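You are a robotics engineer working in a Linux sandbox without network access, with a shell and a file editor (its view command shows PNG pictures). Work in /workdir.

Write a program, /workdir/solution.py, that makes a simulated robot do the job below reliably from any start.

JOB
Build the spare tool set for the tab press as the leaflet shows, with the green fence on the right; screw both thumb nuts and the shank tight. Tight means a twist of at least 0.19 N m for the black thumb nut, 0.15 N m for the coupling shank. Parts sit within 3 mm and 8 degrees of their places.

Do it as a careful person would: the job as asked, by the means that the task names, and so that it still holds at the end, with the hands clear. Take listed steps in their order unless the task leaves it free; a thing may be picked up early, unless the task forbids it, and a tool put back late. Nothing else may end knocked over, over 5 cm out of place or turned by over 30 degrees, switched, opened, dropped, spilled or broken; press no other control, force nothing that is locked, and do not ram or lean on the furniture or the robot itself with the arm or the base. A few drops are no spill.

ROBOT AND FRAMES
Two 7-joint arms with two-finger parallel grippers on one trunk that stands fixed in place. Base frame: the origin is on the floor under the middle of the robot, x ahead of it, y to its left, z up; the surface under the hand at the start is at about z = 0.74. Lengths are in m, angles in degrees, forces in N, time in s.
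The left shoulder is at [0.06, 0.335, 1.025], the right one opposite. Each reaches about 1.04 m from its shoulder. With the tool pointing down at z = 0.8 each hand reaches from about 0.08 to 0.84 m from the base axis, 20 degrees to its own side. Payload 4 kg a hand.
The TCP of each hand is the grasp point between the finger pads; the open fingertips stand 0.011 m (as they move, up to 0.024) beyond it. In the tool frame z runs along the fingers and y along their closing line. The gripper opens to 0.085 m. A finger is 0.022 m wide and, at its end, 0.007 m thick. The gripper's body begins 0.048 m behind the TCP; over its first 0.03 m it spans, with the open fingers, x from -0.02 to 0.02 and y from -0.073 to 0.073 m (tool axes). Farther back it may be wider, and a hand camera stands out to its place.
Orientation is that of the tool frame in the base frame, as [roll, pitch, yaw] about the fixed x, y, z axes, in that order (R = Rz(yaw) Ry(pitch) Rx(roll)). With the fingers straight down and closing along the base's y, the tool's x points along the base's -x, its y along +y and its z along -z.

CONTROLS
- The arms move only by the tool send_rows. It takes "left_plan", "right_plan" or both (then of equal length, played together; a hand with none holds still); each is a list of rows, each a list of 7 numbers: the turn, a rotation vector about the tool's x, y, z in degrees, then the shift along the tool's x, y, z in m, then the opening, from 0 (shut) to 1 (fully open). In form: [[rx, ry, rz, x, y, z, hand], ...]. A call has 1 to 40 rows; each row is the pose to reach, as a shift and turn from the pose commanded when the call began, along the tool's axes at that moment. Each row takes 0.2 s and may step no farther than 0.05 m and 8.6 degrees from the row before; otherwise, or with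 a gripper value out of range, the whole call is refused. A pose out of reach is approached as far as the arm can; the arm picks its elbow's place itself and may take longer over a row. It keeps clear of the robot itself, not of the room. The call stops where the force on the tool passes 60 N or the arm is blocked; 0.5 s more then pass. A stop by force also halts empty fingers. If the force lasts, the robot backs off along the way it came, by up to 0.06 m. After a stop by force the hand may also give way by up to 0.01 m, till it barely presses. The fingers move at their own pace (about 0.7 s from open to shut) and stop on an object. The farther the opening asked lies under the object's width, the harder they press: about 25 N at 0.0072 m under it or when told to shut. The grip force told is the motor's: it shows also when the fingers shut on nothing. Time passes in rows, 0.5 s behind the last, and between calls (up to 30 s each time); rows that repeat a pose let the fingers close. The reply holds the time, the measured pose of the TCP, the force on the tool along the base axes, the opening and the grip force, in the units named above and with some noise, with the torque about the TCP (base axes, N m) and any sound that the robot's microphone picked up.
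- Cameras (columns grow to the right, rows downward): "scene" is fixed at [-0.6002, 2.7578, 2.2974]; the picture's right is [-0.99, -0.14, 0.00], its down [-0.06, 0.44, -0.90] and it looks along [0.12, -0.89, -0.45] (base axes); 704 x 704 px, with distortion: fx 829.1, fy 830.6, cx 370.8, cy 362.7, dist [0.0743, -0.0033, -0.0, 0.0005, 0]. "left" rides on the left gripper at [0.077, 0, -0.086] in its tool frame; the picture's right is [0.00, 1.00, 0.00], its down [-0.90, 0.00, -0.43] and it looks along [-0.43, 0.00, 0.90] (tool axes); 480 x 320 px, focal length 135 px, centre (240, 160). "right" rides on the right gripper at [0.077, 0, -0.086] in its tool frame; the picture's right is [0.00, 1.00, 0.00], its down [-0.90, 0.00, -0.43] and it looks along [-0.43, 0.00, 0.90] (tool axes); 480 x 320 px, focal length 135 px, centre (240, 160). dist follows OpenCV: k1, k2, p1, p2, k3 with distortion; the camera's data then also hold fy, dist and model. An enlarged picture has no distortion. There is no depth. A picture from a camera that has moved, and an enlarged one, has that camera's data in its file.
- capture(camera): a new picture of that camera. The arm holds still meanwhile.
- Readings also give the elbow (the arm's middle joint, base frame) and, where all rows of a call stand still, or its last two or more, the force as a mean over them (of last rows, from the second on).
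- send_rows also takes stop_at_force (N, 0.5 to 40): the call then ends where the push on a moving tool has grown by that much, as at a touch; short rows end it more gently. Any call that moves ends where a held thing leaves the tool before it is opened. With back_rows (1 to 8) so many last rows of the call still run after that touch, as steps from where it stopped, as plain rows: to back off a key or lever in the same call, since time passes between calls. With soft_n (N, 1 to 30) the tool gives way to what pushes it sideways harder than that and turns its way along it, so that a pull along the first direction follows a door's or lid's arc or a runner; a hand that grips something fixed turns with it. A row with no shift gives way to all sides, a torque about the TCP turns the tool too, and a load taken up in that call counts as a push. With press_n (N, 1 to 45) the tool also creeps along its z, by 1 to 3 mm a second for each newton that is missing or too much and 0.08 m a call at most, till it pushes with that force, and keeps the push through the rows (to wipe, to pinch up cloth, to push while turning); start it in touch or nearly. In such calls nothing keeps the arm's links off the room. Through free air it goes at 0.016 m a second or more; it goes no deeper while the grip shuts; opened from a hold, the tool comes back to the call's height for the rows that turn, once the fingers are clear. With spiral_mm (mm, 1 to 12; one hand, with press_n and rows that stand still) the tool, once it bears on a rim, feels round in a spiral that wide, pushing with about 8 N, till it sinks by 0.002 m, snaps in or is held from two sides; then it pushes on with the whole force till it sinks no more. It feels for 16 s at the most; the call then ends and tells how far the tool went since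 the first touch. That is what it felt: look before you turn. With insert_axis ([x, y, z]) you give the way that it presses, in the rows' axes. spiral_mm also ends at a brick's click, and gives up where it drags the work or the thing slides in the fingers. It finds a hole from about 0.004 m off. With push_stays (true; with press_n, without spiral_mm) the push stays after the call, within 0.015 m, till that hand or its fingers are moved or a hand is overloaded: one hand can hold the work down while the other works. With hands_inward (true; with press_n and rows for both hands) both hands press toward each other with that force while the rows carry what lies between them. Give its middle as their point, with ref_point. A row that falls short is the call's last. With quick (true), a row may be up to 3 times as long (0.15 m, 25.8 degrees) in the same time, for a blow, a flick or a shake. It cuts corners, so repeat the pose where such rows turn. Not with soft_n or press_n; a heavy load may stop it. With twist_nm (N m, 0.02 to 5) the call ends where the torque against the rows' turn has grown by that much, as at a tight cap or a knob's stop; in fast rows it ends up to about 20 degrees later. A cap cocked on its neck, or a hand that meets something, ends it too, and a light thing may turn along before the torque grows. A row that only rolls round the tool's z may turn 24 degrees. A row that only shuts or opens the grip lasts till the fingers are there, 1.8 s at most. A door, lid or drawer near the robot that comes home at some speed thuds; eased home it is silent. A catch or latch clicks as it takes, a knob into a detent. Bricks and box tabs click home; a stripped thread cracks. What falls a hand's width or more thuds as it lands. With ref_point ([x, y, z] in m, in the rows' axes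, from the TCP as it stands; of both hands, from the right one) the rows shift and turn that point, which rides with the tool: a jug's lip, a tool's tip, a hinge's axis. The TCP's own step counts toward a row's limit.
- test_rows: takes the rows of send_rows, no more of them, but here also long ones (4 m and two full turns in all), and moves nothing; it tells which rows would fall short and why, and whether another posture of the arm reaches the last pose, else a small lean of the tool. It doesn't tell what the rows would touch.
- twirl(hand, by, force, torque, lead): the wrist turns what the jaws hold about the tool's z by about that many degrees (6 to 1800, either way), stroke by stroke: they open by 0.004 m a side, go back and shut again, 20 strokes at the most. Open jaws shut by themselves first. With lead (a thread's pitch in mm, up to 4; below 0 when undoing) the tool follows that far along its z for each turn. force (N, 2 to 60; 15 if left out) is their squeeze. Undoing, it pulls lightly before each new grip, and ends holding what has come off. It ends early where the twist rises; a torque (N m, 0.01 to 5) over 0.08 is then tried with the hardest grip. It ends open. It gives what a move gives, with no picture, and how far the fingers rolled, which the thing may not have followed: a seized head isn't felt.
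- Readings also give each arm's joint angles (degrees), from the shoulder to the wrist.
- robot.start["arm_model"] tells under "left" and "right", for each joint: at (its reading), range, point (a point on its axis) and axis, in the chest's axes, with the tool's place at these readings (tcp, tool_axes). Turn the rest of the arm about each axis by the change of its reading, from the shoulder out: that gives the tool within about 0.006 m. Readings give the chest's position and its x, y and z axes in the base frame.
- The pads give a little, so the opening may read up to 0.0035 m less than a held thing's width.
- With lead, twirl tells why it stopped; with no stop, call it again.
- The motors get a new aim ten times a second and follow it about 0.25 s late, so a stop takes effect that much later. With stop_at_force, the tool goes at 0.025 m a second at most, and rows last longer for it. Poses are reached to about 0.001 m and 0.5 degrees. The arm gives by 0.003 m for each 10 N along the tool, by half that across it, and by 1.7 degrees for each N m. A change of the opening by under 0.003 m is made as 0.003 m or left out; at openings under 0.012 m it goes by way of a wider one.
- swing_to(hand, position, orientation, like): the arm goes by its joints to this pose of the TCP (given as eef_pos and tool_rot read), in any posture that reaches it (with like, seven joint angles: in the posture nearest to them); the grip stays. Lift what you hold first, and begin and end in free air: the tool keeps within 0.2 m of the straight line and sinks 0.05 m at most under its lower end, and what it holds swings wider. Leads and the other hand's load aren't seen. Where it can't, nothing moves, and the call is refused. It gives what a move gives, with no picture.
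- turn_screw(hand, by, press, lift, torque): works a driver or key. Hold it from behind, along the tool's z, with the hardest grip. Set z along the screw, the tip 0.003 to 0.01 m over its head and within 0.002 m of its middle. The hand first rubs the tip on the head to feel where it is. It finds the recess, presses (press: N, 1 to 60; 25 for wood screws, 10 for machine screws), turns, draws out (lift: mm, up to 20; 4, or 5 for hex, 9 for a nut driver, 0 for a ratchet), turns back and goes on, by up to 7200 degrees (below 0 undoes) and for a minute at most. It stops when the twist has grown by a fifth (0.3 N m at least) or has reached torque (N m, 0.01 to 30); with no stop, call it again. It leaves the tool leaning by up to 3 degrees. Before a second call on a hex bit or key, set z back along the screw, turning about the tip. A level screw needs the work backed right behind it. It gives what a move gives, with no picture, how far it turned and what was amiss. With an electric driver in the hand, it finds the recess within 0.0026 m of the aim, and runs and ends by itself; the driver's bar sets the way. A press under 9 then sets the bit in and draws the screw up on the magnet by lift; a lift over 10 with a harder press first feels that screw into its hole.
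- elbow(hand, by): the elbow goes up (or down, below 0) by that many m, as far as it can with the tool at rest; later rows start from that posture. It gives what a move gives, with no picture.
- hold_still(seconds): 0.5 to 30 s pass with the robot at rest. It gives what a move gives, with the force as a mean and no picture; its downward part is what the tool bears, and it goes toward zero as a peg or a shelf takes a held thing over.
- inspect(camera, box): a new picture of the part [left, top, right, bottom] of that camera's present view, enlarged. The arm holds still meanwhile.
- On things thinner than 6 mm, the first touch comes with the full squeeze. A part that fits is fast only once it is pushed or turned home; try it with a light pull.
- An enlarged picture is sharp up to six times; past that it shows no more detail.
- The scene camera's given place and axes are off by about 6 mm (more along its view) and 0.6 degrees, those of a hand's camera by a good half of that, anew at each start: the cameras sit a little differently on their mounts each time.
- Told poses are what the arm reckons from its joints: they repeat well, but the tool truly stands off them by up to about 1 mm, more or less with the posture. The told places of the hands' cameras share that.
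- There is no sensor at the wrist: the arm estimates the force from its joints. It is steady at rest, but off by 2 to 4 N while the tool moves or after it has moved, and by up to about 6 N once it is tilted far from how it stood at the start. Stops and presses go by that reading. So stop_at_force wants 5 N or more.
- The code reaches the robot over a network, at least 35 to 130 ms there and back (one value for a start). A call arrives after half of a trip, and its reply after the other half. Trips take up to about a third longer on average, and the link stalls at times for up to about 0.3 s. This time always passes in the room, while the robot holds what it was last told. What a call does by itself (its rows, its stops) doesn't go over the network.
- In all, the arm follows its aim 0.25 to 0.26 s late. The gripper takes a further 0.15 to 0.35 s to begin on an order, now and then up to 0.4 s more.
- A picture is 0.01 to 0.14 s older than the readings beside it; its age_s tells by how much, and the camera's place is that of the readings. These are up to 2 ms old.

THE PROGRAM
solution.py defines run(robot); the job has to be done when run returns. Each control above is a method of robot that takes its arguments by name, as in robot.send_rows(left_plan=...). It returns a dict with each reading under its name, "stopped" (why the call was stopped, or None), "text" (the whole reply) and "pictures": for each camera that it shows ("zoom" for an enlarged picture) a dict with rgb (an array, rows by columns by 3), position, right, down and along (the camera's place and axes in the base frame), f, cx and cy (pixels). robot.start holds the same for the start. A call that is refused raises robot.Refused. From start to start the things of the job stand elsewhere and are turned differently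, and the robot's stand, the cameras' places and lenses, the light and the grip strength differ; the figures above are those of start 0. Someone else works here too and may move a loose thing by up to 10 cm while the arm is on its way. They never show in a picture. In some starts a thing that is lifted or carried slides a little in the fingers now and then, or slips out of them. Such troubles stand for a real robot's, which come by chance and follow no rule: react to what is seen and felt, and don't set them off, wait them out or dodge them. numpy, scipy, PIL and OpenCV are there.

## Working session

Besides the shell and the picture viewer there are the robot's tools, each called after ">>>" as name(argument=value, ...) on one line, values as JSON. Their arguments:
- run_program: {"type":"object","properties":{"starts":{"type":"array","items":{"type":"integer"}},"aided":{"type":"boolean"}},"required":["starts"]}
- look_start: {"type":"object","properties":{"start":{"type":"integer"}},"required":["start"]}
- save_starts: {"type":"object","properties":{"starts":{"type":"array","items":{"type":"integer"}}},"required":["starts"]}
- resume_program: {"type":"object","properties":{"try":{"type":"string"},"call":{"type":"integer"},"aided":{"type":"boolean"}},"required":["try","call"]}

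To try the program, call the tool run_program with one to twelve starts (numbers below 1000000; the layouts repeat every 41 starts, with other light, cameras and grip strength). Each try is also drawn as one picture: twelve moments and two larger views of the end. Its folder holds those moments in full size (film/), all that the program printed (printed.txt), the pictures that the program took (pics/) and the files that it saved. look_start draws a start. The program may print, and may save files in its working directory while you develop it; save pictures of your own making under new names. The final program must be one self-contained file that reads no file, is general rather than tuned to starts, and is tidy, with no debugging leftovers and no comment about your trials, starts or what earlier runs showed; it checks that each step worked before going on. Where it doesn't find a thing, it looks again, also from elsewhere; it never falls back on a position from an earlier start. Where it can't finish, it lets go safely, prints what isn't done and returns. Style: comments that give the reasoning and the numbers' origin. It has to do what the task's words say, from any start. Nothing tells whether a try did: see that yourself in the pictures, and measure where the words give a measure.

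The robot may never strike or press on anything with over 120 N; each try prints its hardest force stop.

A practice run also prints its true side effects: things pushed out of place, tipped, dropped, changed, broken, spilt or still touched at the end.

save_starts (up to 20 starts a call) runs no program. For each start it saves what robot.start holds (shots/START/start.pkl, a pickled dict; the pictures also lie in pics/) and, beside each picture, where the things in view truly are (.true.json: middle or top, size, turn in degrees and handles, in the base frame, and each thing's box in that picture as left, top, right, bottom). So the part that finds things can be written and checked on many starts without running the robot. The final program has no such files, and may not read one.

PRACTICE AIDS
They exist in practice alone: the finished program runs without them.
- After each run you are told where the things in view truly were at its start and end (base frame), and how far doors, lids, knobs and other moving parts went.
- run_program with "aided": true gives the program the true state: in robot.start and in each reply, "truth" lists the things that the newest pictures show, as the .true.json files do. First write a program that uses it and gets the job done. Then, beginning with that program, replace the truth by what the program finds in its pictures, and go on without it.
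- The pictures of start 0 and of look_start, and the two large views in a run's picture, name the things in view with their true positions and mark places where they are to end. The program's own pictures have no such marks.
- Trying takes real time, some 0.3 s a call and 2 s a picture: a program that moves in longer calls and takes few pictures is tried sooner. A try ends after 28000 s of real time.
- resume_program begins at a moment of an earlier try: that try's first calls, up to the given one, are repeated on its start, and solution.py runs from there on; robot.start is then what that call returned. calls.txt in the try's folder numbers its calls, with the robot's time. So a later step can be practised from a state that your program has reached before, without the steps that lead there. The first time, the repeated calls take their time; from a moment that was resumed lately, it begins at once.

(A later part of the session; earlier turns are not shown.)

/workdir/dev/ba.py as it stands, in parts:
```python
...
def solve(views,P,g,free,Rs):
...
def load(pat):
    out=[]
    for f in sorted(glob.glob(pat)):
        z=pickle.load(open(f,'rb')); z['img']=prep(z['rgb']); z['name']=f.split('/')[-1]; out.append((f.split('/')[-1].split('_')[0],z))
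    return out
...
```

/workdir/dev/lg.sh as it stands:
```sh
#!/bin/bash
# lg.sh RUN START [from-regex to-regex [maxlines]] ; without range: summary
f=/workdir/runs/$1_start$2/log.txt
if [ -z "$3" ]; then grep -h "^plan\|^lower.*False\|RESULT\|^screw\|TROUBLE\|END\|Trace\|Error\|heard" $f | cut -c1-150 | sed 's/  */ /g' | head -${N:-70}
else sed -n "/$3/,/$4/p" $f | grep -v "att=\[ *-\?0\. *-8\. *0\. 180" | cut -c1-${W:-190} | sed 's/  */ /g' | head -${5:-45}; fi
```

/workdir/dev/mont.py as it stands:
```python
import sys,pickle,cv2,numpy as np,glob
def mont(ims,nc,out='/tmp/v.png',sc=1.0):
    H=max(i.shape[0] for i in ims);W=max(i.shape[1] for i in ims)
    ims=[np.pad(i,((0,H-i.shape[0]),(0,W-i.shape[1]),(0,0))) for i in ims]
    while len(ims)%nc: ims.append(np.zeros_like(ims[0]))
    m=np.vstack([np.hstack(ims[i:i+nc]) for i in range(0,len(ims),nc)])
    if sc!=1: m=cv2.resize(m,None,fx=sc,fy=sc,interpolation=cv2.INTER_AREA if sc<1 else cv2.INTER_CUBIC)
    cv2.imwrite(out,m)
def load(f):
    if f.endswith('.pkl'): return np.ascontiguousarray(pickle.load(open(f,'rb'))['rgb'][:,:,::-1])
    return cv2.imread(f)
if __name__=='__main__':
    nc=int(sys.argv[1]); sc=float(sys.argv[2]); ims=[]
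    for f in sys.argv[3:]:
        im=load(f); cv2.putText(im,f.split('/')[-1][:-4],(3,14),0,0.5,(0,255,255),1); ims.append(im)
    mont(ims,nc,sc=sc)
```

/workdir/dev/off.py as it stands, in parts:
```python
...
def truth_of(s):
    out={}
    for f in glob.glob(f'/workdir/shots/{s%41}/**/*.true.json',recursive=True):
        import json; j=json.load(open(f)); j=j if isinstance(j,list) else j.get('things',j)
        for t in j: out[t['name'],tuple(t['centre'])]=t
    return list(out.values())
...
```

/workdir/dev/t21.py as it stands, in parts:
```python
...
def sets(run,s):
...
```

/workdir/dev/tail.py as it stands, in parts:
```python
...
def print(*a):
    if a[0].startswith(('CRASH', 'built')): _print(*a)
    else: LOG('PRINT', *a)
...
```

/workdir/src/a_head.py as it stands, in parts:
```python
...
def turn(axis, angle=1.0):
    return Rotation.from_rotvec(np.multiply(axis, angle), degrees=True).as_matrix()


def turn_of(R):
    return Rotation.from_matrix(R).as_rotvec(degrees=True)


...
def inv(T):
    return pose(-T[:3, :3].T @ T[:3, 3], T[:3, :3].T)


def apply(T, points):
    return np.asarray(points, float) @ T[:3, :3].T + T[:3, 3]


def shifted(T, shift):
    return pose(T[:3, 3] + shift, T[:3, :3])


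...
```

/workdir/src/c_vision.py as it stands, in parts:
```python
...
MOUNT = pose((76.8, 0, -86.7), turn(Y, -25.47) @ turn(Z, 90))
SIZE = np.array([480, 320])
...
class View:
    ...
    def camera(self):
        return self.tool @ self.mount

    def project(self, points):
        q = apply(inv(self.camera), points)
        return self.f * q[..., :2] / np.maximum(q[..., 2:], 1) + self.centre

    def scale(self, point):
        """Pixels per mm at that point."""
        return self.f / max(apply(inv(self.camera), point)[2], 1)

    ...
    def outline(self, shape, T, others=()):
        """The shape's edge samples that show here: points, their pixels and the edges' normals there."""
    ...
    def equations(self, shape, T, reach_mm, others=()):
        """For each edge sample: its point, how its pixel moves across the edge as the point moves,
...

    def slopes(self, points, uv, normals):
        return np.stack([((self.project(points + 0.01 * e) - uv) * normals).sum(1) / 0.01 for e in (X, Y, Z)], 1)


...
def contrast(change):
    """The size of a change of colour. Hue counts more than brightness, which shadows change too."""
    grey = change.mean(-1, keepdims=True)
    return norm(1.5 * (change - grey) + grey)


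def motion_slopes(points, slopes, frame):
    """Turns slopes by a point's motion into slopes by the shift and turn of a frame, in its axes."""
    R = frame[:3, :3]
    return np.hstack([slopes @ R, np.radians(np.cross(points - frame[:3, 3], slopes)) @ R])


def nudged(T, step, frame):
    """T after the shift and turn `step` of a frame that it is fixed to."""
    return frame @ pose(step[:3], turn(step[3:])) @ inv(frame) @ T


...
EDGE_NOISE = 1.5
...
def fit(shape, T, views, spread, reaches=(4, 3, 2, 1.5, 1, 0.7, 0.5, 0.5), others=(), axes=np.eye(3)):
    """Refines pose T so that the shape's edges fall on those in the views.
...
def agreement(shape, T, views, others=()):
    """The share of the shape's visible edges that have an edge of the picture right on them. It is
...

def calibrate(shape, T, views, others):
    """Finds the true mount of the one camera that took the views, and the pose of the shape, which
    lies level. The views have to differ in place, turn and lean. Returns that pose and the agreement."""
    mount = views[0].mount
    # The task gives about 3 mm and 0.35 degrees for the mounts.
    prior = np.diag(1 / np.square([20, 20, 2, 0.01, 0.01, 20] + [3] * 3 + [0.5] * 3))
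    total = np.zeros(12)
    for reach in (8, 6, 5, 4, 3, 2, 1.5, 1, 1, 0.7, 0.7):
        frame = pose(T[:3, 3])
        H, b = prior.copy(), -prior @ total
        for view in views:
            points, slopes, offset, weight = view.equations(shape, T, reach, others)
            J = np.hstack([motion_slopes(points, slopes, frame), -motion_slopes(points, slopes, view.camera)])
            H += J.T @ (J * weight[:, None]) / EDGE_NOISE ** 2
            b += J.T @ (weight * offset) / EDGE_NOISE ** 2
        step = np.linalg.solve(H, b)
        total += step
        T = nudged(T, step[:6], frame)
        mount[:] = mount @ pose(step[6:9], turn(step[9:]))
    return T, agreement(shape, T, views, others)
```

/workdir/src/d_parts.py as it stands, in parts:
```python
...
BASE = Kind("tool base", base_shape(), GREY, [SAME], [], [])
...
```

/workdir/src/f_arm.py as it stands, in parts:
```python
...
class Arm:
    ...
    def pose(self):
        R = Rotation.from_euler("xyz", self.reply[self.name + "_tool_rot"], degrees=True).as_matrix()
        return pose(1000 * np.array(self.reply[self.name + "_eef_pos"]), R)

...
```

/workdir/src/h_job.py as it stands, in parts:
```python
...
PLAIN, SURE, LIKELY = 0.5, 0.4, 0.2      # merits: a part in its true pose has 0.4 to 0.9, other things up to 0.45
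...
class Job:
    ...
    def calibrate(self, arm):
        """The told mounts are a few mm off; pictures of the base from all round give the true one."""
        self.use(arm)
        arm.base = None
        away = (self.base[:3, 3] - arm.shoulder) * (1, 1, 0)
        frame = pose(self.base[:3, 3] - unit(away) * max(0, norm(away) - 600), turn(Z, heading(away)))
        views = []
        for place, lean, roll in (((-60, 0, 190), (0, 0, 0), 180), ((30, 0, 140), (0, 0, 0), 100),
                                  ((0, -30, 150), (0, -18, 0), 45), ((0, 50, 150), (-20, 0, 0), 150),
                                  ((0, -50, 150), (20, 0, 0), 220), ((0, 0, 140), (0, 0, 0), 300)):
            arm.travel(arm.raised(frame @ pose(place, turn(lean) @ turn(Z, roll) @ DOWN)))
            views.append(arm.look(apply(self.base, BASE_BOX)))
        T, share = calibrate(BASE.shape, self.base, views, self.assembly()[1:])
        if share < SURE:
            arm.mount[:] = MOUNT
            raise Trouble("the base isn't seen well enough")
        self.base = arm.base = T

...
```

```bash
cd /workdir
cp -r src src_old2
python3 - <<'E'
import re
p='/workdir/src/c_vision.py'; s=open(p).read()
i=s.index('def calibrate(')
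s=s[:i]+'''def aligned(shape, T, view, reach, others=()):
    """Pose T, shifted by up to `reach` mm each way to where the shape's edges best fall on the picture's.
    It tries all shifts, since from more than 3 mm off a fit may settle on the wrong edges."""
    points, _, normals = view.outline(shape, T, others)
    if len(points) < 10:
        return T
    slopes = [cv2.Sobel(view.image, -1, *order, ksize=1) for order in ((1, 0), (0, 1))]
    angles = np.radians(np.arange(0, 180, 15))
    edges = [contrast(np.cos(a) * slopes[0] + np.sin(a) * slopes[1]) / (view.image.mean(-1) + 25) for a in angles]
    step = max(1.0, 2 / view.scale(T[:3, 3]))
    edges = np.array([cv2.GaussianBlur(np.pad(e.clip(0, 0.2), 1), (0, 0), step * view.scale(T[:3, 3]) / 2) for e in edges])
    which = np.round(np.degrees(np.arctan2(normals[:, 1], normals[:, 0])) / 15).astype(int) % len(angles)
    across, along = np.arange(-reach, reach + 0.1, step), np.linspace(-reach, reach, 9)
    shifts = np.array(list(itertools.product(across, across, along))) @ view.camera[:3, :3].T
    few = slice(None, None, len(points) // 300 + 1)
    u, v = np.round(view.project(points[few] + shifts[:, None]) + 1).clip(0, SIZE + 1).astype(int).T
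    return shifted(T, shifts[edges[which[few, None], v, u].sum(0).argmax()])


def calibrate(shape, T, views, others):
    """Finds the true mount of the one camera that took the views, and the pose of the shape, which
    lies level. The views have to differ in place, turn and lean. Returns that pose and the agreement."""
    mount, corners = views[0].mount, shape.points()[::4]
    # Each picture is first matched by itself; the first rounds go by where that puts the shape's corners.
    alone = [fit(shape, aligned(shape, T, view, 16, others), [view], (3, 3, 3, 1, 1, 1), (3, 2, 1.5, 1), others)
             for view in views]
    marks = [(view.project(apply(at, corners)), share ** 4) for view, (at, share) in zip(views, alone)]
    # The task gives about 3 mm, more along the view, and 0.35 degrees for the mounts.
    prior = np.diag(1 / np.square([20, 20, 2, 0.01, 0.01, 20] + [3, 3, 5] + [0.5] * 3))
    total = np.zeros(12)
    for reach in (0, 0, 0, 3, 2, 1.5, 1, 1, 0.7, 0.7):
        frame = pose(T[:3, 3])
        H, b = prior.copy(), -prior @ total
        for view, mark in zip(views, marks):
            points, slopes, offset, weight = (view.equations(shape, T, reach, others) if reach else
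                                              view.equations_to(apply(T, corners), *mark))
            J = np.hstack([motion_slopes(points, slopes, frame), -motion_slopes(points, slopes, view.camera)])
            H += J.T @ (J * weight[:, None]) / EDGE_NOISE ** 2
            b += J.T @ (weight * offset) / EDGE_NOISE ** 2
        step = np.linalg.solve(H, b)
        total += step
        T = nudged(T, step[:6], frame)
        mount[:] = mount @ pose(step[6:9], turn(step[9:]))
    return T, agreement(shape, T, views, others)


'''
s=s.replace('''    def slopes(self, points, uv, normals):''','''    def equations_to(self, points, pixels, weight):
        """The same for points that should fall on the given pixels."""
        normals = np.tile(np.eye(2), (len(points), 1))
        points, pixels = np.repeat(points, 2, 0), np.repeat(pixels, 2, 0)
        uv = self.project(points)
        return points, self.slopes(points, uv, normals), ((pixels - uv) * normals).sum(1), np.full(len(uv), weight)

    def slopes(self, points, uv, normals):''')
open(p,'w').write(s)
E
cat > dev/t22.py <<'E'
src=open('/workdir/dev/t21.py').read().split("if __name__")[0]; exec(src)
D=pickle.load(open('/workdir/dev/bases18.pk','rb'))
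for s,B in D.items():
    V,C=sets('018',s)
    for h,c in C.items():
        if len(c)<6 or abs(c[0].f-V[0].f)<1e-6: continue
        M=MOUNT.copy()
        for v in c: v.mount=M
        res=[]; t=time.time()
        for seed in [(0,0,0),(4,0,0),(0,-4,0),(0,0,5)]:
            M[:]=MOUNT@pose(seed); T,sh=calibrate(BASE.shape,B,c,[]); res.append((sh,np.r_[(inv(MOUNT)@M)[:3,3],turn_of((inv(MOUNT)@M)[:3,:3])],T))
        b=res[0]; print(s,h[0],np.array([r[0] for r in res]),b[1],b[2][2,3].round(1),round((time.time()-t)/4,1))
E
python3 dev/t22.py
```

```text
1 r [0.84 0.84 0.84 0.84] [0.04 0.19 0.34 0.14 0.13 0.08] 740.2 1.9
1 l [0.81 0.81 0.81 0.81] [ 0.4   1.89 -0.58  0.11  0.03 -0.26] 740.9 2.0
2 r [0.82 0.82 0.82 0.82] [-1.17 -2.13 -2.87 -0.08 -0.02  0.48] 740.2 1.9
2 l [0.8 0.8 0.8 0.8] [-3.02 -2.96 -5.64  0.25  0.09 -0.38] 741.0 1.9
3 r [0.87 0.87 0.87 0.87] [ 2.05 -0.57 -3.26  0.21 -0.25 -0.04] 740.3 1.8
3 l [0.82 0.82 0.82 0.82] [ 1.54 -1.   -1.26  0.18 -0.17  0.35] 740.4 1.7
4 r [0.8 0.8 0.8 0.8] [ 2.13 -0.78 -1.95  0.68  0.13  0.31] 740.1 1.8
4 l [0.81 0.81 0.81 0.81] [ 1.41 -0.53 -3.15  0.04  0.41 -0.03] 740.3 1.9
6 r [0.84 0.84 0.84 0.84] [-0.27 -3.05 -5.37  0.13 -0.06 -0.31] 739.8 1.9
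8 r [0.85 0.85 0.84 0.84] [-2.62 -0.05  5.33  0.21  0.03  0.24] 739.9 1.9
9 r [0.85 0.85 0.85 0.85] [ 1.23 -0.12 -4.31  0.08  0.22 -0.21] 740.6 1.8
9 l [0.83 0.83 0.83 0.83] [ 2.75 -1.89  1.72  0.16  0.35 -0.02] 740.6 1.8
10 r [0.86 0.86 0.86 0.86] [-0.17 -1.3  -1.64 -0.11  0.12 -0.32] 740.6 1.8
10 l [0.81 0.81 0.81 0.81] [ 2.85 -2.04 10.92 -0.05  0.3  -0.27] 740.3 1.9
12 r [0.82 0.82 0.82 0.82] [ 1.8   1.52  6.38  0.21 -0.34  0.51] 740.0 1.9
12 l [0.82 0.82 0.82 0.82] [ 0.93  2.48  3.4  -0.34  0.11  0.49] 740.2 1.9
13 r [0.84 0.84 0.84 0.84] [-0.01 -0.3   2.72  0.01  0.35  0.3 ] 740.9 1.9
13 l [0.75 0.75 0.75 0.75] [-1.5   1.99 -0.62 -0.18 -0.42  0.21] 741.4 1.8
14 r [0.85 0.85 0.85 0.85] [ 1.19  2.93  1.25 -0.33  0.09 -0.22] 740.5 1.8
14 l [0.81 0.81 0.81 0.81] [ 0.35  2.41 -4.11  0.14 -0.4  -0.31] 739.7 1.9
17 r [0.85 0.85 0.85 0.85] [ 2.4  -2.17  1.01 -0.18  0.35  0.05] 740.4 2.0
17 l [0.76 0.76 0.76 0.76] [ 3.03 -1.27  1.96  0.09 -0.27 -0.13] 739.1 1.8
```

```bash
cd /workdir; sed -i 's/        if share < SURE:\n            arm.mount/X/' src/h_job.py; python3 - <<'E'
p='/workdir/src/h_job.py'; s=open(p).read()
s=s.replace("""        if share < SURE:
            arm.mount[:] = MOUNT""","""        if share < 0.62:                         # a true match has 0.75 or more
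            arm.mount[:] = MOUNT""")
open(p,'w').write(s)
E
W=175 dev/lg.sh 018 1 'STEP 5' 'END' 400 | grep -v "^ *\(insulator\|anvil\|riser\|end stop\|side f\|slotted\|thumb\|sleeve\|shank\|guard\)" | grep -v "swing_to" | head -75
```

```text
STEP 5 after call 163
plan [5s] === 5 ram plate c3.4 aside=1 from [ 772. -104. 768.] r [-12. -12. 0. 315.] w10 skew 0 to [348. -8. 774.] [-15. 0. 0. 270.]
 #164 t=298.6 (2.8s) l 6 p=[ 570.2 -102.2 960.1] att=[ 0. -0. 0. 180.] w=49.9 F=[-0.5, -0.5, -0.6] Mz=-0.02 
 #166 t=308.0 (5.1s) r 21 p=[ 714.3 -105.7 891.8] att=[-12. -12. 0. 315.] w=24.0 F=[-0.1, -1.1, 0.1] Mz=0.09 
 fit v167 0.66 moved [-0.42 -0.12 -0.26 0.34 0.84 -0.07] spread 20
 merit v167 ram plate 0.58 at [ 771.8 -103.8 767.4] up 1
 #168 t=309.2 (1.2s) r 2 p=[ 713.3 -103.5 891. ] att=[-12. -11. 0. 315.] w=24.0 F=[0.8, -0.6, -0.2] Mz=0.06 
 #169 t=313.3 (3.7s) r 17 {'stop_at_force': 10} p=[ 713.8 -104.8 809.4] att=[-12. -11. 0. 315.] w=24.0 F=[1.0, -0.7, 0.7] Mz=0.11 
 merit v170 ram plate 0.41 at [ 771.6 -103.5 768. ] up 1
 #171 t=314.6 (1.2s) r 2 p=[ 713.9 -104.6 809.8] att=[-12. -11. 0. 315.] w=24.0 F=[0.8, -0.6, 0.7] Mz=0.11 
 #172 t=316.6 (1.9s) r 7 {'stop_at_force': 10} p=[ 719.2 -109.8 781.2] att=[-12. -11. 0. 315.] w=24.0 F=[-0.3, 0.1, 1.9] Mz=0.07 
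 #173 t=318.4 (2.5s) r 3 p=[ 719.3 -109.6 781.7] att=[-12. -11. 0. 315.] w=10.8 F=[-0.3, -0.4, 1.9] Mz=0.19 
 #174 t=320.0 (2.5s) r 5 {'stop_at_force': 25} p=[ 718.8 -110.7 806.4] att=[-12. -11. 0. 315.] w=10.8 F=[-0.1, 0.1, -2.9] Mz=0.01 
 #175 t=323.7 (6.4s) r 15 p=[347. -8.8 803.4] att=[-15. -0. 0. 270.] w=10.8 F=[-0.1, -0.1, -1.8] Mz=0.19 
 fit v176 0.32 moved [ 0.28 -0.88 0.22 -0.01 0.04 -0.3 ] spread 0.4
 fit v176 0.49 moved [-0.35 -0.28 2.34 0.39 0.95 -1.2 ] spread 8
 fit v176 0.52 moved [-0.46 -0.43 2.45 0.33 12.94 -1.38] spread 8
see_held [2s] ram plate vs guess (tool axes) [-0.46 -0.43 2.45] [ 0.18 0.94 -1.4 ] True
 #177 t=325.1 (1.9s) r 2 p=[348. -5.4 795.4] att=[-16. -0. 0. 269.] w=10.8 F=[0.1, 0.4, -1.5] Mz=0.23 
 #178 t=328.1 (4.0s) r 13 {'stop_at_force': 6} p=[348.8 -5.5 775.2] att=[-16. 0. 0. 269.] w=10.8 F=[0.9, -0.8, -1.2] Mz=0.1 STOP stopped in row
 #179 t=329.8 (1.5s) r 3 p=[349.1 -5.5 775.3] att=[-16. 0. 0. 269.] w=23.6 F=[0.5, -1.1, 1.2] Mz=0.13 
 #180 t=331.4 (1.5s) r 5 {'stop_at_force': 15} p=[348.7 1.5 799.5] att=[-16. 0. 0. 269.] w=23.6 F=[-0.6, -0.5, -0.7] Mz=-0.1 
 #181 t=333.8 (2.3s) r 9 p=[348.7 1.8 960.3] att=[-16. -0. 0. 269.] w=23.6 F=[1.3, -1.6, -0.5] Mz=-0.1 
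take_stock [211s] 
 bed [709. -46. 745.] yaw 90 up 0 m 0.75
 ram plate [390. -38. 759.] yaw 180 up 1 m 0.65
plan [0s] === 5 bed c3.7 aside=0 from [709. -46. 745.] r [ -0. -0. 0. 270.] w58 skew 0 to [570. -45. 791.] [ 0. 0. -0. 270.]
 #217 t=406.0 (23.1s) r 13 p=[708.9 -45.6 880.9] att=[ 0. -0. 0. 270.] w=72.5 F=[0.4, 0.2, -0.3] Mz=0.04 
 fit v218 0.91 moved [ 0.07 0.19 0. -0. -0. 0.05] spread 0.01
 merit v218 bed 0.87 at [709.1 -45.5 745. ] up 0
 #219 t=407.2 (1.1s) r 2 p=[708.9 -45.6 881.1] att=[ 0. -0. 0. 270.] w=72.5 F=[0.4, 0.0, -0.1] Mz=0.04 
 #220 t=411.4 (3.8s) r 18 {'stop_at_force': 10} p=[709.1 -45.9 792.4] att=[ 0. -0. 0. 270.] w=72.5 F=[0.2, 0.5, 1.4] Mz=0.23 
 merit v221 bed 0.79 at [709.3 -45.6 745. ] up 0
 #222 t=412.7 (1.0s) r 2 p=[708.9 -45.6 793.4] att=[ 0. -0. 0. 270.] w=72.5 F=[0.1, 0.4, 1.5] Mz=0.23 
 #223 t=414.7 (1.9s) r 7 {'stop_at_force': 10} p=[709.6 -45.7 762.5] att=[ 0. -0. 0. 270.] w=72.5 F=[0.7, -0.1, 1.3] Mz=0.25 
 #224 t=417.1 (2.9s) r 3 p=[709.8 -45.7 763.7] att=[ 0. -0. 0. 270.] w=58.0 F=[0.6, 1.3, 4.0] Mz=0.24 
 #225 t=418.7 (2.3s) r 5 {'stop_at_force': 25} p=[709.5 -45. 787.8] att=[ 0. -0. 0. 270.] w=58.0 F=[-0.4, -0.4, -0.5] Mz=0.03 
 #226 t=420.8 (2.5s) r 8 p=[642.6 -45.4 890.2] att=[ 0. 0. -0. 270.] w=0.0 F=[0.1, -0.2, 0.7] Mz=0.07 q=[12, 60, -44, 48, 38, 83, 47] STOP stopped in row 4 (right hand):
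TROUBLE play the right arm was stopped in row 4 (right hand): the held thing left the tool; the commanded pose is now the measured one
PRINT bed: the right arm was stopped in row 4 (right hand): the held thing left the tool; the commanded pose is now the measured one
 #227 t=422.2 (1.5s) r 4 p=[642.2 -45.5 959.9] att=[ 0. 0. -0. 270.] w=0.0 F=[-0.3, -0.6, -0.8] Mz=0.09 
take_stock [221s] 
 bed [688. -42. 745.] yaw 90 up 0 m 0.76
 ram plate [390. -39. 759.] yaw 180 up 1 m 0.66
 #263 t=493.5 (21.3s) r 13 p=[570.2 -44.5 850.7] att=[ -0. -0. 0. 270.] w=85.2 F=[-0.5, -0.9, -1.1] Mz=0.18 
 fit v264 0.81 moved [-0.11 -0.02 -0.26 0.01 0.02 0.02] spread 0.3
see_base [2s] [584.27 -46.01 740.14 -0.14 0.06 -89.99]
 fit v265 0.28 moved [-0.34 0.27 0.45 0.37 0.11 0.07] spread 0.7
 merit v265 bed 0.02 at [570.6 -45.6 772.6] up 0
see_placed [2s] RESULT bed h=None merit 0.02
plan [1s] === 5 bed c9.9 aside=0 from [688. -42. 745.] r [ -0. 6. 0. 270.] w58 skew 6 to [570. -46. 792.] [ -0. 0. 0. 270.]
 #266 t=496.5 (2.3s) r 5 p=[693.2 -41.9 885.7] att=[ 1. 3. -0. 270.] w=72.5 F=[0.0, 0.2, 0.1] Mz=0.2 
 fit v267 0.91 moved [ 0.04 0.35 -0. 0. 0. 0.01] spread 0.01
 merit v267 bed 0.87 at [688.2 -41.6 745. ] up 0
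 #268 t=497.7 (0.9s) r 2 p=[693.3 -42. 885.4] att=[ 1. 3. -0. 270.] w=72.5 F=[-0.1, 0.2, -0.2] Mz=0.17 
 #269 t=502.1 (4.0s) r 19 {'stop_at_force': 10} p=[693.3 -42.5 793.8] att=[ 1. 3. -0. 270.] w=72.5 F=[0.2, 0.2, 0.3] Mz=0.35 
 merit v270 bed 0.79 at [688.4 -41.7 745. ] up 0
 #271 t=503.6 (1.2s) r 2 p=[692.9 -41.8 794. ] att=[ 0. 6. -0. 270.] w=72.5 F=[0.2, -0.3, 0.4] Mz=0.08 
 #272 t=505.6 (1.9s) r 6 {'stop_at_force': 10} p=[690.3 -42.1 764.6] att=[ 0. 6. -0. 270.] w=72.5 F=[0.3, 0.3, 1.0] Mz=0.12 
 #273 t=507.2 (1.9s) r 3 p=[692.8 -43. 773.7] att=[ 0. 6. -0. 270.] w=0.0 F=[0.0, 0.2, -0.1] Mz=0.09 q=[19, 80, -39, 17, 36, 91, 60] STOP stopped in row 3 (right hand):
TROUBLE play the right arm was stopped in row 3 (right hand): the held thing left the tool; the commanded pose is now the measured one
PRINT bed: the right arm was stopped in row 3 (right hand): the held thing left the tool; the commanded pose is now the measured one
 #274 t=509.8 (2.7s) r 10 p=[692.4 -44. 959.7] att=[ 3. 0. -0. 270.] w=0.0 F=[0.9, -0.7, -1.6] Mz=0.3 
take_stock [93s] 
 bed [673. -42. 745.] yaw 90 up 0 m 0.79
 ram plate [390. -39. 759.] yaw 180 up 1 m 0.67
plan [0s] === 5 bed c22.0 aside=0 from [673. -42. 745.] r [ 0. 0. -0. 270.] w58 skew 0 to [570. -46. 790.] [ -0. 0. 0. 270.]
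 #310 t=582.4 (28.5s) r 13 p=[672.8 -42.1 880.6] att=[ 0. 0. -0. 270.] w=72.5 F=[-0.8, -0.1, 0.4] Mz=0.14 
 fit v311 0.88 moved [ 0.23 -0.09 -0. 0. 0. -0.09] spread 0.01
 merit v311 bed 0.82 at [673.1 -42.6 745. ] up 0
 #312 t=583.7 (1.0s) r 2 p=[673.7 -42.8 881. ] att=[ 0. -0. 0. 270.] w=72.5 F=[0.1, -0.4, -0.3] Mz=0.09 
 #313 t=587.9 (3.9s) r 18 {'stop_at_force': 10} p=[673. -42.9 793.1] att=[ 0. 0. -0. 270.] w=72.5 F=[0.0, -0.6, 1.7] Mz=0.29 
 merit v314 bed 0.82 at [673.2 -42.7 745. ] up 0
 #315 t=589.2 (1.0s) r 2 p=[673.1 -42.6 793.3] att=[ 0. -0. 0. 270.] w=72.5 F=[-0.1, -0.7, 1.7] Mz=0.28 
 #316 t=590.6 (2.1s) r 7 {'stop_at_force': 10} p=[673.9 -42. 790.6] att=[ 0. 0. -0. 270.] w=72.5 F=[0.3, -0.3, 0.7] Mz=-0.08 STOP stopped in row
```

```bash
cd /workdir; W=150 dev/lg.sh 018 3 'STEP 15' 'END' 900 | grep  "plan\|merit\|TROUBLE\|^ shank\|see_held" | head -40; echo; W=150 dev/lg.sh 018 13 'STEP 2 ' 'END' 900 | grep  "plan\|merit\|TROUBLE\|^ anvil\|^ ram\|see_held" | head -40
```

```text
plan [2s] === 15 shank c22.6 aside=1 from [ 773. -185. 752.] r [ -3. -15. 0. 169.] w24 skew 0 to [430. -21. 768.] [ 15. -0. 0. 270.]
 merit v562 shank 0.64 at [ 772.8 -184.7 752.2] up 90
 merit v565 shank 0.61 at [ 772.6 -184.8 752.2] up 90
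see_held [1s] shank vs guess (tool axes) [ 0.37 0.08 -0.56] [ 0.02 -0.67 -0.15] True
plan [4s] === 15 shank c7.5 aside=1 from [430. -20. 752.] r [-30. -0. 0. 270.] w24 skew 0 to [426. -35. 768.] [ 58. -16. 0. 255.]
 merit v577 shank 0.45 at [431.5 -20.1 752.2] up 90
 merit v580 shank 0.40 at [431.6 -20.2 752.2] up 90
see_held [2s] shank vs guess (tool axes) [ 7.17 0.23 -7.5 ] [ 0.84 17.17 2.55] True
plan [17s] === 15 shank c1.0 aside=0 from [430. -20. 756.] r [ 0. -0. 0. 164.] w24 skew 0 to [561. 117. 851.] [ -0. -0. 0. 264.]
 merit v592 shank 0.24 at [428. -23.8 756. ] up 0
TROUBLE pick the shank isn't seen where it was
 shank [430. -27. 756.] yaw -130 up 0 m 0.61
plan [12s] === 15 shank c1.0 aside=0 from [430. -27. 756.] r [ -0. 0. 0. 290.] w24 skew 0 to [561. 117. 851.] [ -0. -0. 0. 324.]
 merit v630 shank 0.36 at [430.3 -27. 756. ] up 0
TROUBLE pick the shank isn't seen where it was
 shank [ 497. -406. 755.] yaw -132 up 180 m 0.40
plan [17s] === 15 shank c29.2 aside=1 from [ 497. -406. 755.] r [-38. -25. 0. 123.] w24 skew 0 to [519. -45. 766.] [ 22. 39. -0. 150.]
 merit v668 shank 0.39 at [ 496.4 -408.5 755.4] up 180
TROUBLE pick the shank isn't seen where it was
 shank [ 497. -407. 755.] yaw -140 up 180 m 0.39
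plan [9s] === 15 shank c28.2 aside=1 from [ 497. -407. 755.] r [-35. -29. 0. 130.] w24 skew 0 to [519. -45. 766.] [ 22. 39. -0. 150.]
 merit v706 shank 0.37 at [ 496. -409.2 755.4] up 180
 merit v709 shank 0.38 at [ 495.5 -410.2 755.4] up 180
TROUBLE pick the fingers met something on their way to the shank
 shank [ 518. -443. 755.] yaw -142 up 180 m 0.37
plan [12s] === 15 shank c35.2 aside=1 from [ 518. -443. 755.] r [-47. -37. 0. 128.] w24 skew 0 to [516. -44. 770.] [ 15. 26. -0. 150.]
 merit v750 shank 0.25 at [ 518.9 -443.6 755.4] up 180
TROUBLE pick the shank isn't seen where it was
 shank [ 497. -407. 755.] yaw -100 up 180 m 0.39
plan [4s] === 15 shank c28.7 aside=1 from [ 497. -407. 755.] r [-37. -26. 0. 125.] w24 skew 0 to [519. -45. 766.] [ 22. 39. -0. 150.]
 merit v788 shank 0.35 at [ 495.5 -409.1 755.4] up 180
 merit v791 shank 0.40 at [ 495.3 -410.5 755.4] up 180
TROUBLE pick the fingers shut on 1 mm, not on the shank
 shank [ 599. -411. 756.] yaw 36 up 0 m 0.39
plan [4s] === 15 shank c3.4 aside=0 from [ 599. -411. 756.] r [ -0. 0. 0. 231.] w24 skew 0 to [561. 117. 851.] [ -0. -0. 0. 114.]
 merit v834 shank 0.35 at [ 600.1 -410.5 756. ] up 0
TROUBLE pick the shank isn't seen where it was
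 shank [ 497. -407. 755.] yaw 33 up 180 m 0.39
plan [4s] === 15 shank c29.4 aside=1 from [ 497. -407. 755.] r [-38. -24. 0. 123.] w24 skew 0 to [519. -45. 766.] [ 22. 39. -0. 150.]
 merit v872 shank 0.34 at [ 496.5 -408.7 755.4] up 180

plan [4s] === 2 anvil c5.9 aside=1 from [ 506. -368. 748.] r [-13. -7. 0. 299.] w35 skew 0 to [418. 44. 771.] [ -7. 13. 0. 210.]
 merit v118 anvil 0.19 at [ 506.9 -367.1 747.8] up 0
TROUBLE pick the anvil isn't seen where it was
 ram plate [701. 193. 761.] yaw 106 up 13 m 0.59
 anvil [ 599. -368. 748.] yaw 90 up 0 m 0.47
plan [2s] === 2 anvil c6.1 aside=0 from [ 599. -368. 748.] r [-0. 0. 0. 90.] w23 skew 0 to [575. 80. 795.] [ 0. -0. 0. 272.]
 merit v156 anvil 0.32 at [ 599.2 -367.6 747.9] up 0
TROUBLE pick the anvil isn't seen where it was
 ram plate [701. 193. 761.] yaw 106 up 13 m 0.62
 anvil [ 504. -357. 751.] yaw 0 up 90 m 0.47
plan [5s] === 2 anvil c11.2 aside=1 from [ 504. -357. 751.] r [-45. -0. 0. 90.] w35 skew 0 to [427. 30. 765.] [ 22. 39. -0. 150.]
 merit v194 anvil 0.30 at [ 503.5 -357. 751.4] up 90
TROUBLE pick the anvil isn't seen where it was
 ram plate [701. 193. 761.] yaw 106 up 14 m 0.60
 anvil [533. -94. 749.] yaw 152 up 2 m 0.40
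plan [1s] === 2 anvil c0.5 aside=0 from [533. -94. 749.] r [ -2. 1. 0. 152.] w23 skew 0 to [575. 80. 795.] [ 0. -0. 0. 272.]
 merit v232 anvil 0.31 at [530.5 -92.5 738.6] up 9
TROUBLE pick the anvil isn't seen where it was
 ram plate [701. 193. 761.] yaw 106 up 13 m 0.60
 anvil [ 602. -367. 751.] yaw 96 up 90 m 0.32
plan [4s] === 2 ram plate c3.7 aside=1 from [701. 193. 761.] l [ 4. -13. 0. 196.] w10 skew 0 to [367. 9. 775.] [ 0. -0. 0. 30.]
 merit v272 ram plate 0.57 at [701.4 192.5 761.2] up 14
 merit v275 ram plate 0.49 at [701.4 192.4 760.7] up 14
see_held [1s] ram plate vs guess (tool axes) [-0.45 -0.28 3.67] [-1.84 0.9 -3.34] True
 ram plate [381. 65. 759.] yaw -63 up 44 m 0.52
 anvil [ 494. -360. 761.] yaw -118 up 88 m 0.41
plan [0s] === 2 anvil c25.5 aside=1 from [ 494. -360. 761.] r [ -4. 2. 0. 179.] w23 skew 0 to [ 410. -120. 783.] [ 0. 0. -0. 180.]
 merit v323 anvil 0.09 at [ 499.8 -362.2 771.3] up 87
TROUBLE pick the anvil isn't seen where it was
 ram plate [381. 65. 759.] yaw -63 up 44 m 0.50
 anvil [534. -93. 761.] yaw 149 up 64 m 0.37
plan [1s] === 2 anvil c7.2 aside=1 from [534. -93. 761.] r [ 34. -9. 0. 236.] w35 skew 0 to [ 410. -106. 767.] [-30. -0. 0. 270.]
 merit v361 anvil 0.53 at [532. -93.1 744.5] up 71
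 merit v364 anvil 0.53 at [533.1 -92.3 745.7] up 80
see_held [1s] anvil vs guess (tool axes) [-1.35 0.22 3.6 ] [-3.72 0.43 -3.38] True
plan [3s] === 2 anvil c0.5 aside=0 from [ 410. -120. 748.] r [ 0. -0. 0. 180.] w23 skew 0 to [575. 80. 795.] [ 0. -0. 0. 272.]
 merit v376 anvil 0.39 at [ 407.5 -117.9 747.8] up 0
TROUBLE pick the anvil isn't seen where it was
 ram plate [381. 65. 759.] yaw -63 up 44 m 0.51
 anvil [ 601. -367. 751.] yaw 93 up 90 m 0.32
```

```bash
cd /workdir; python3 - <<'E'
import cv2,numpy as np
fs=[('3',562),('3',580),('3',587),('3',592),('3',630),('3',668),('13',118),('13',232),('13',361),('13',364),('13',376),('13',275)]
import os,glob
ims=[]
for s,n in fs:
    f=f'/workdir/runs/018_start{s}/f{n:03d}.jpg'
    if not os.path.exists(f):
        c=[x for x in sorted(glob.glob(f'/workdir/runs/018_start{s}/f*.jpg')) if abs(int(os.path.basename(x)[1:-4])-n)<3]; f=c[0]
    im=cv2.imread(f); cv2.putText(im,f'{s}:{os.path.basename(f)}',(3,310),0,0.5,(0,255,255),1); ims.append(im)
cv2.imwrite('/tmp/v.png',np.vstack([np.hstack(ims[i:i+3]) for i in range(0,12,3)]))
E
python3 - <<'E'
exec(open('/workdir/dev/off.py').read())
for t in truth_of(13):
    if t['name'] in('anvil','ram plate') or 'anvil' in t['name'] or 'ram' in t['name']: print(t['name'],t['centre'],t.get('yaw'))
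E
grep -A20 "^take_stock" runs/018_start13/log.txt | head -19; grep "^plan" runs/018_start13/log.txt | head -3
```

```text
anvil insulator [0.616, -0.107, 0.75] 79.0
steel anvil [0.673, -0.006, 0.748] -146.0
steel anvil [0.533, -0.093, 0.748] 151.0
ram plate [0.708, 0.196, 0.759] 106.0
take_stock [381s] 
   thumb nut [ 692. -125.  747.] yaw -0 up 0 m 0.79
   side fence [636. 382. 744.] yaw 79 up 0 m 0.78
   end stop [417. 306. 744.] yaw 35 up 0 m 0.69
   slotted clamp [591. 311. 744.] yaw 169 up 0 m 0.64
   thumb nut [467. -46. 747.] yaw 0 up 0 m 0.63
   riser bar [423. 156. 746.] yaw 22 up 0 m 0.60
   insulator [ 617. -107.  750.] yaw 79 up 0 m 0.59
   slotted clamp [428. 221. 744.] yaw 118 up 0 m 0.57
   bed [664. 160. 745.] yaw 90 up 0 m 0.55
   riser bar [496. 286. 746.] yaw 115 up 0 m 0.55
   sleeve [326. -79. 763.] yaw 0 up 0 m 0.51
   ram plate [701. 193. 761.] yaw 106 up 14 m 0.60
   shank [334.   1. 752.] yaw 34 up 90 m 0.48
   anvil [673.  -6. 748.] yaw 34 up 0 m 0.47
   guard [723. 359. 769.] yaw 83 up 0 m 0.44
   sleeve [672. -79. 763.] yaw -0 up 0 m 0.38
   anvil [ 506. -368.  748.] yaw 29 up 0 m 0.26
plan [0s] === 0 insulator c1.2 aside=0 from [ 617. -107.  750.] r [  0.  -0.   0. 169.] w4 skew 0 to [574. 101. 795.] [  0.   0.  -0. 182.]
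plan [0s] === 0 insulator c1.2 aside=0 from [ 617. -107.  750.] r [  0.  -0.   0. 169.] w4 skew 0 to [574. 101. 795.] [  0.   0.  -0. 182.]
plan [4s] === 1 anvil c0.9 aside=0 from [673.  -6. 748.] l [ -0.  -0.   0. 214.] w23 skew 0 to [575. 123. 795.] [-0.  0.  0. 92.]
plan [4s] === 2 anvil c5.9 aside=1 from [ 506. -368.  748.] r [-13.  -7.   0. 299.] w35 skew 0 to [418.  44. 771.] [ -7.  13.   0. 210.]
```

View /tmp/v.png

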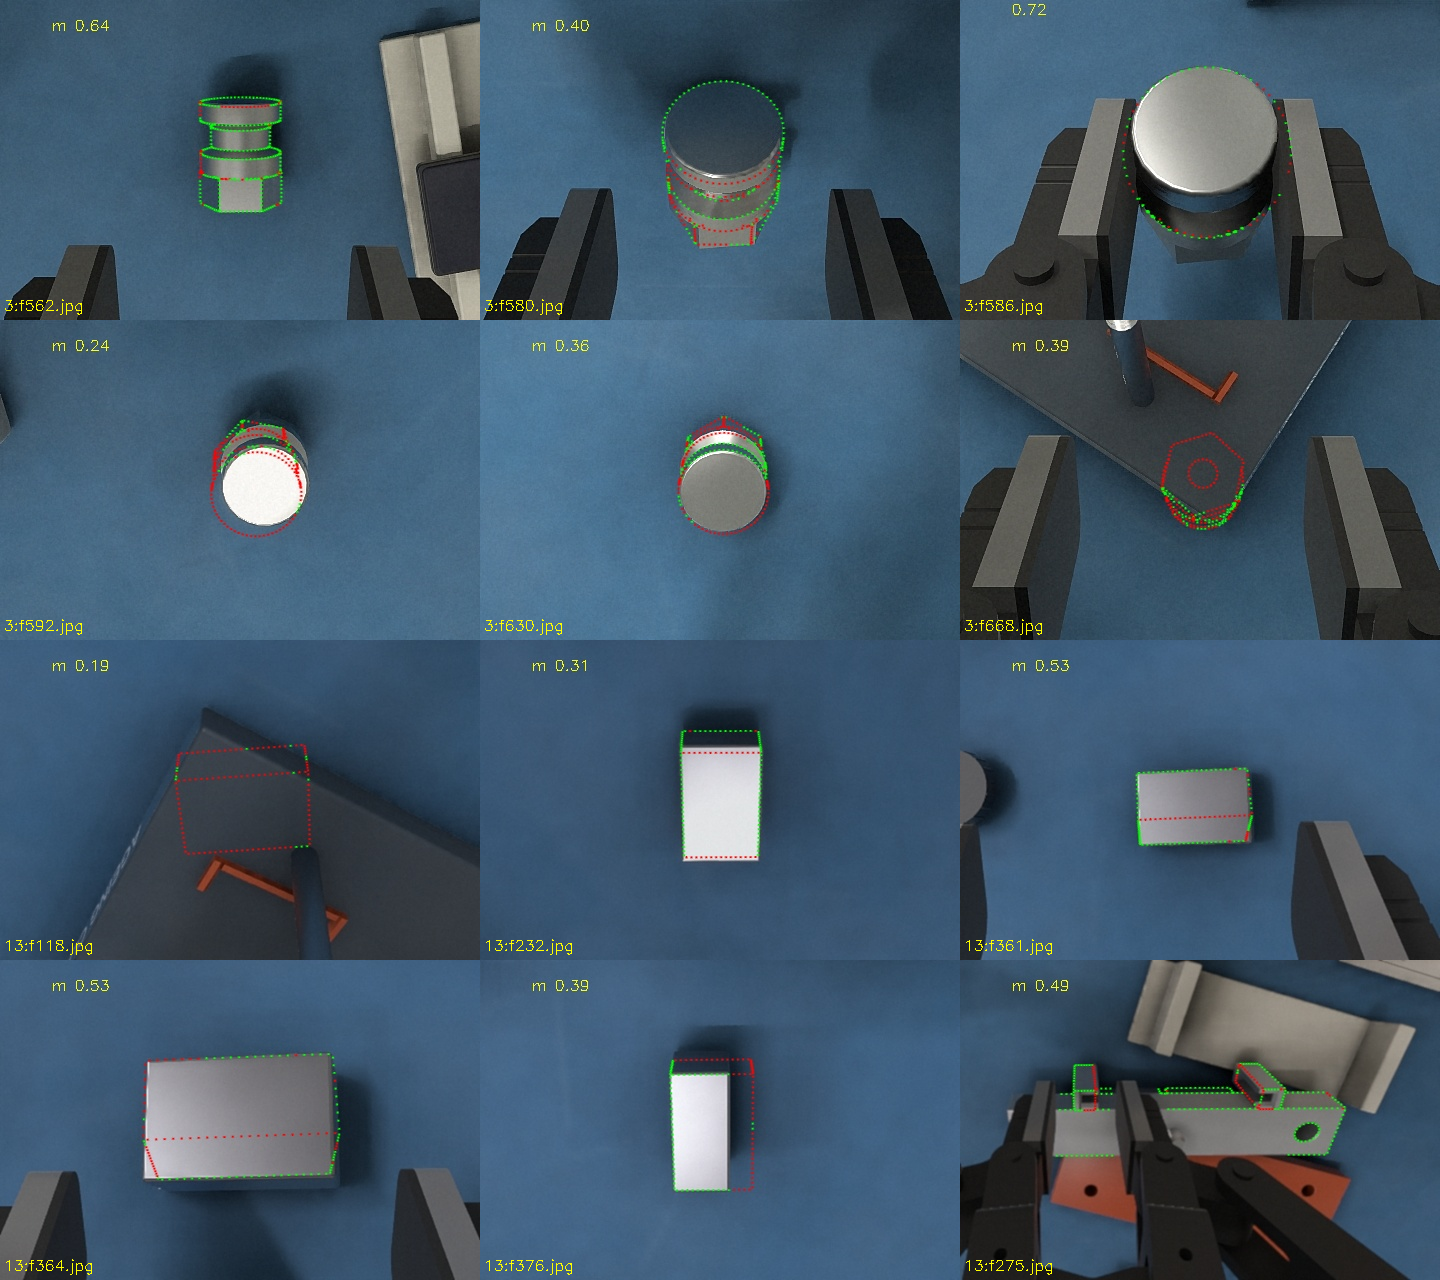

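```bash
cd /workdir; W=130 dev/lg.sh 018 14 'STEP 10' 'END' 900 | grep  "plan\|merit\|TROUBLE" | head -14; echo; W=130 dev/lg.sh 018 10 'STEP 16' 'END' 2900 | grep  "plan\|merit\|TROUBLE\|lower\|see_held\|RESULT" | tail -9; echo;  W=130 dev/lg.sh 018 8 'STEP 11' 'END' 900 | grep  "plan\|merit\|TROUBLE\|lower\|see_held\|RESULT\|twirl" | head -12; echo; W=130 dev/lg.sh 018 1 'STEP 1 ' 'STEP 3' 900 | grep  "plan\|TROUBLE\|lower\|see_held\|RESULT\|fit.*0.7$" | head -14
```

```text
plan [6s] === 10 thumb nut c3.5 aside=1 from [451. -86. 747.] r [ -0. 0. 0. 210.] w25 skew 0 to [470. -80. 768.] [ 0. -0. 
 merit v400 thumb nut 0.79 at [451.1 -84.2 747. ] up 0
 merit v403 thumb nut 0.70 at [450.5 -83.2 747. ] up 0
plan [9s] === 10 thumb nut c3.5 aside=1 from [470. -80. 747.] r [ 0. -0. 0. 165.] w25 skew 0 to [470. -80. 768.] [ 0. -0. 
 merit v415 thumb nut 0.78 at [471.1 -82.3 747. ] up 0
 merit v418 thumb nut 0.79 at [471.5 -81.7 747. ] up 0
plan [19s] === 10 thumb nut c3.5 aside=1 from [470. -80. 747.] r [ 0. -0. 0. 165.] w25 skew 0 to [470. -80. 768.] [ 0. -0. 
 merit v430 thumb nut 0.76 at [470.2 -82. 747. ] up 0
 merit v433 thumb nut 0.79 at [470.8 -81.1 747. ] up 0
plan [14s] === 10 thumb nut c3.5 aside=1 from [470. -80. 747.] r [ 0. -0. 0. 165.] w25 skew 0 to [470. -80. 768.] [ 0. -0. 
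 merit v445 thumb nut 0.79 at [470. -82.4 747. ] up 0
 merit v448 thumb nut 0.78 at [470.3 -81.6 747. ] up 0
plan [6s] === 10 thumb nut c3.5 aside=1 from [470. -80. 747.] r [ 0. -0. 0. 165.] w25 skew 0 to [470. -80. 768.] [ 0. -0. 
 merit v460 thumb nut 0.78 at [470.1 -81.7 747. ] up 0

TROUBLE pick the guard isn't seen where it was
TROUBLE plan no way is found to take the guard
plan [1s] === 16 guard c3.2 aside=0 from [777. 213. 769.] l [ 0. 0. -0. 102.] w4 skew 0 to [595. 7. 850.] [ 0. 0. -0. 95.]
 merit v1228 guard 0.43 at [776.4 211.2 769. ] up 0
 merit v1231 guard 0.39 at [776.4 208.8 769. ] up 0
see_held [1s] guard vs guess (tool axes) [-0.83 0.59 14.39] [-0.39 8.19 -0.18] True
lower [5s] True off [-0. 0.1 -4.37]
 merit v1247 guard 0.31 at [598.6 -13.6 823.6] up 0
see_placed [3s] RESULT guard h=0.1 merit 0.31

plan [2s] === 11 thumb nut c0.9 aside=0 from [ 667. -113. 747.] r [ 0. -0. 0. 240.] w25 skew 0 to [562. 63. 820.] [ 0. 0.
 merit v392 thumb nut 0.76 at [ 668.9 -111.3 747. ] up 0
 merit v395 thumb nut 0.46 at [ 669.3 -111.1 747. ] up 0
see_held [1s] thumb nut vs guess (tool axes) [-2.24 2.75 4.09] [ 1.43 -0.72 0.01] True
lower [6s] True off [0.39 0.38 6.32]
 merit v411 thumb nut 0.12 at [562.9 59.5 798.1] up 0
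see_placed [4s] RESULT thumb nut h=None merit 0.12
TROUBLE do it isn't seen at its place
 merit v450 thumb nut 0.11 at [562.7 58.7 801.9] up 0
see_placed [2s] RESULT thumb nut h=None merit 0.11
plan [1s] === 11 thumb nut c23.0 aside=1 from [ 787. -329. 754.] r [ 37. -12. 0. 276.] w25 skew 0 to [463. -8. 764.] [ 22. 39
 merit v452 thumb nut 0.16 at [ 781.8 -329.5 781.3] up 96

plan [3s] === 1 anvil c0.0 aside=0 from [ 606. -290. 748.] r [ 0. 0. -0. 253.] w23 skew 0 to [620. -25. 794.] [ 0. 0. -0.
see_held [1s] anvil vs guess (tool axes) [-0.03 0.24 0.43] [ 0.06 0.08 -0.47] True
lower [6s] True off [ 0.51 -0.05 -0.73]
 fit v104 0.82 moved [-0.12 0.35 0.48 -0.04 1.94 -0.28] spread 0.7
see_placed [2s] RESULT anvil h=0.5 merit 0.77
plan [2s] === 2 anvil c0.0 aside=0 from [ 403. -110. 748.] r [ -0. -0. 0. 238.] w23 skew 0 to [620. -67. 794.] [ -0. 0. 0.
see_held [1s] anvil vs guess (tool axes) [-0.33 0.2 0.3 ] [-0.01 -0.12 -0.04] True
lower [5s] True off [ 0.38 0.12 -0.75]
 fit v123 0.82 moved [-1.15 0.41 0.34 -0.03 0.66 0.09] spread 0.7
see_placed [2s] RESULT anvil h=0.3 merit 0.78
```

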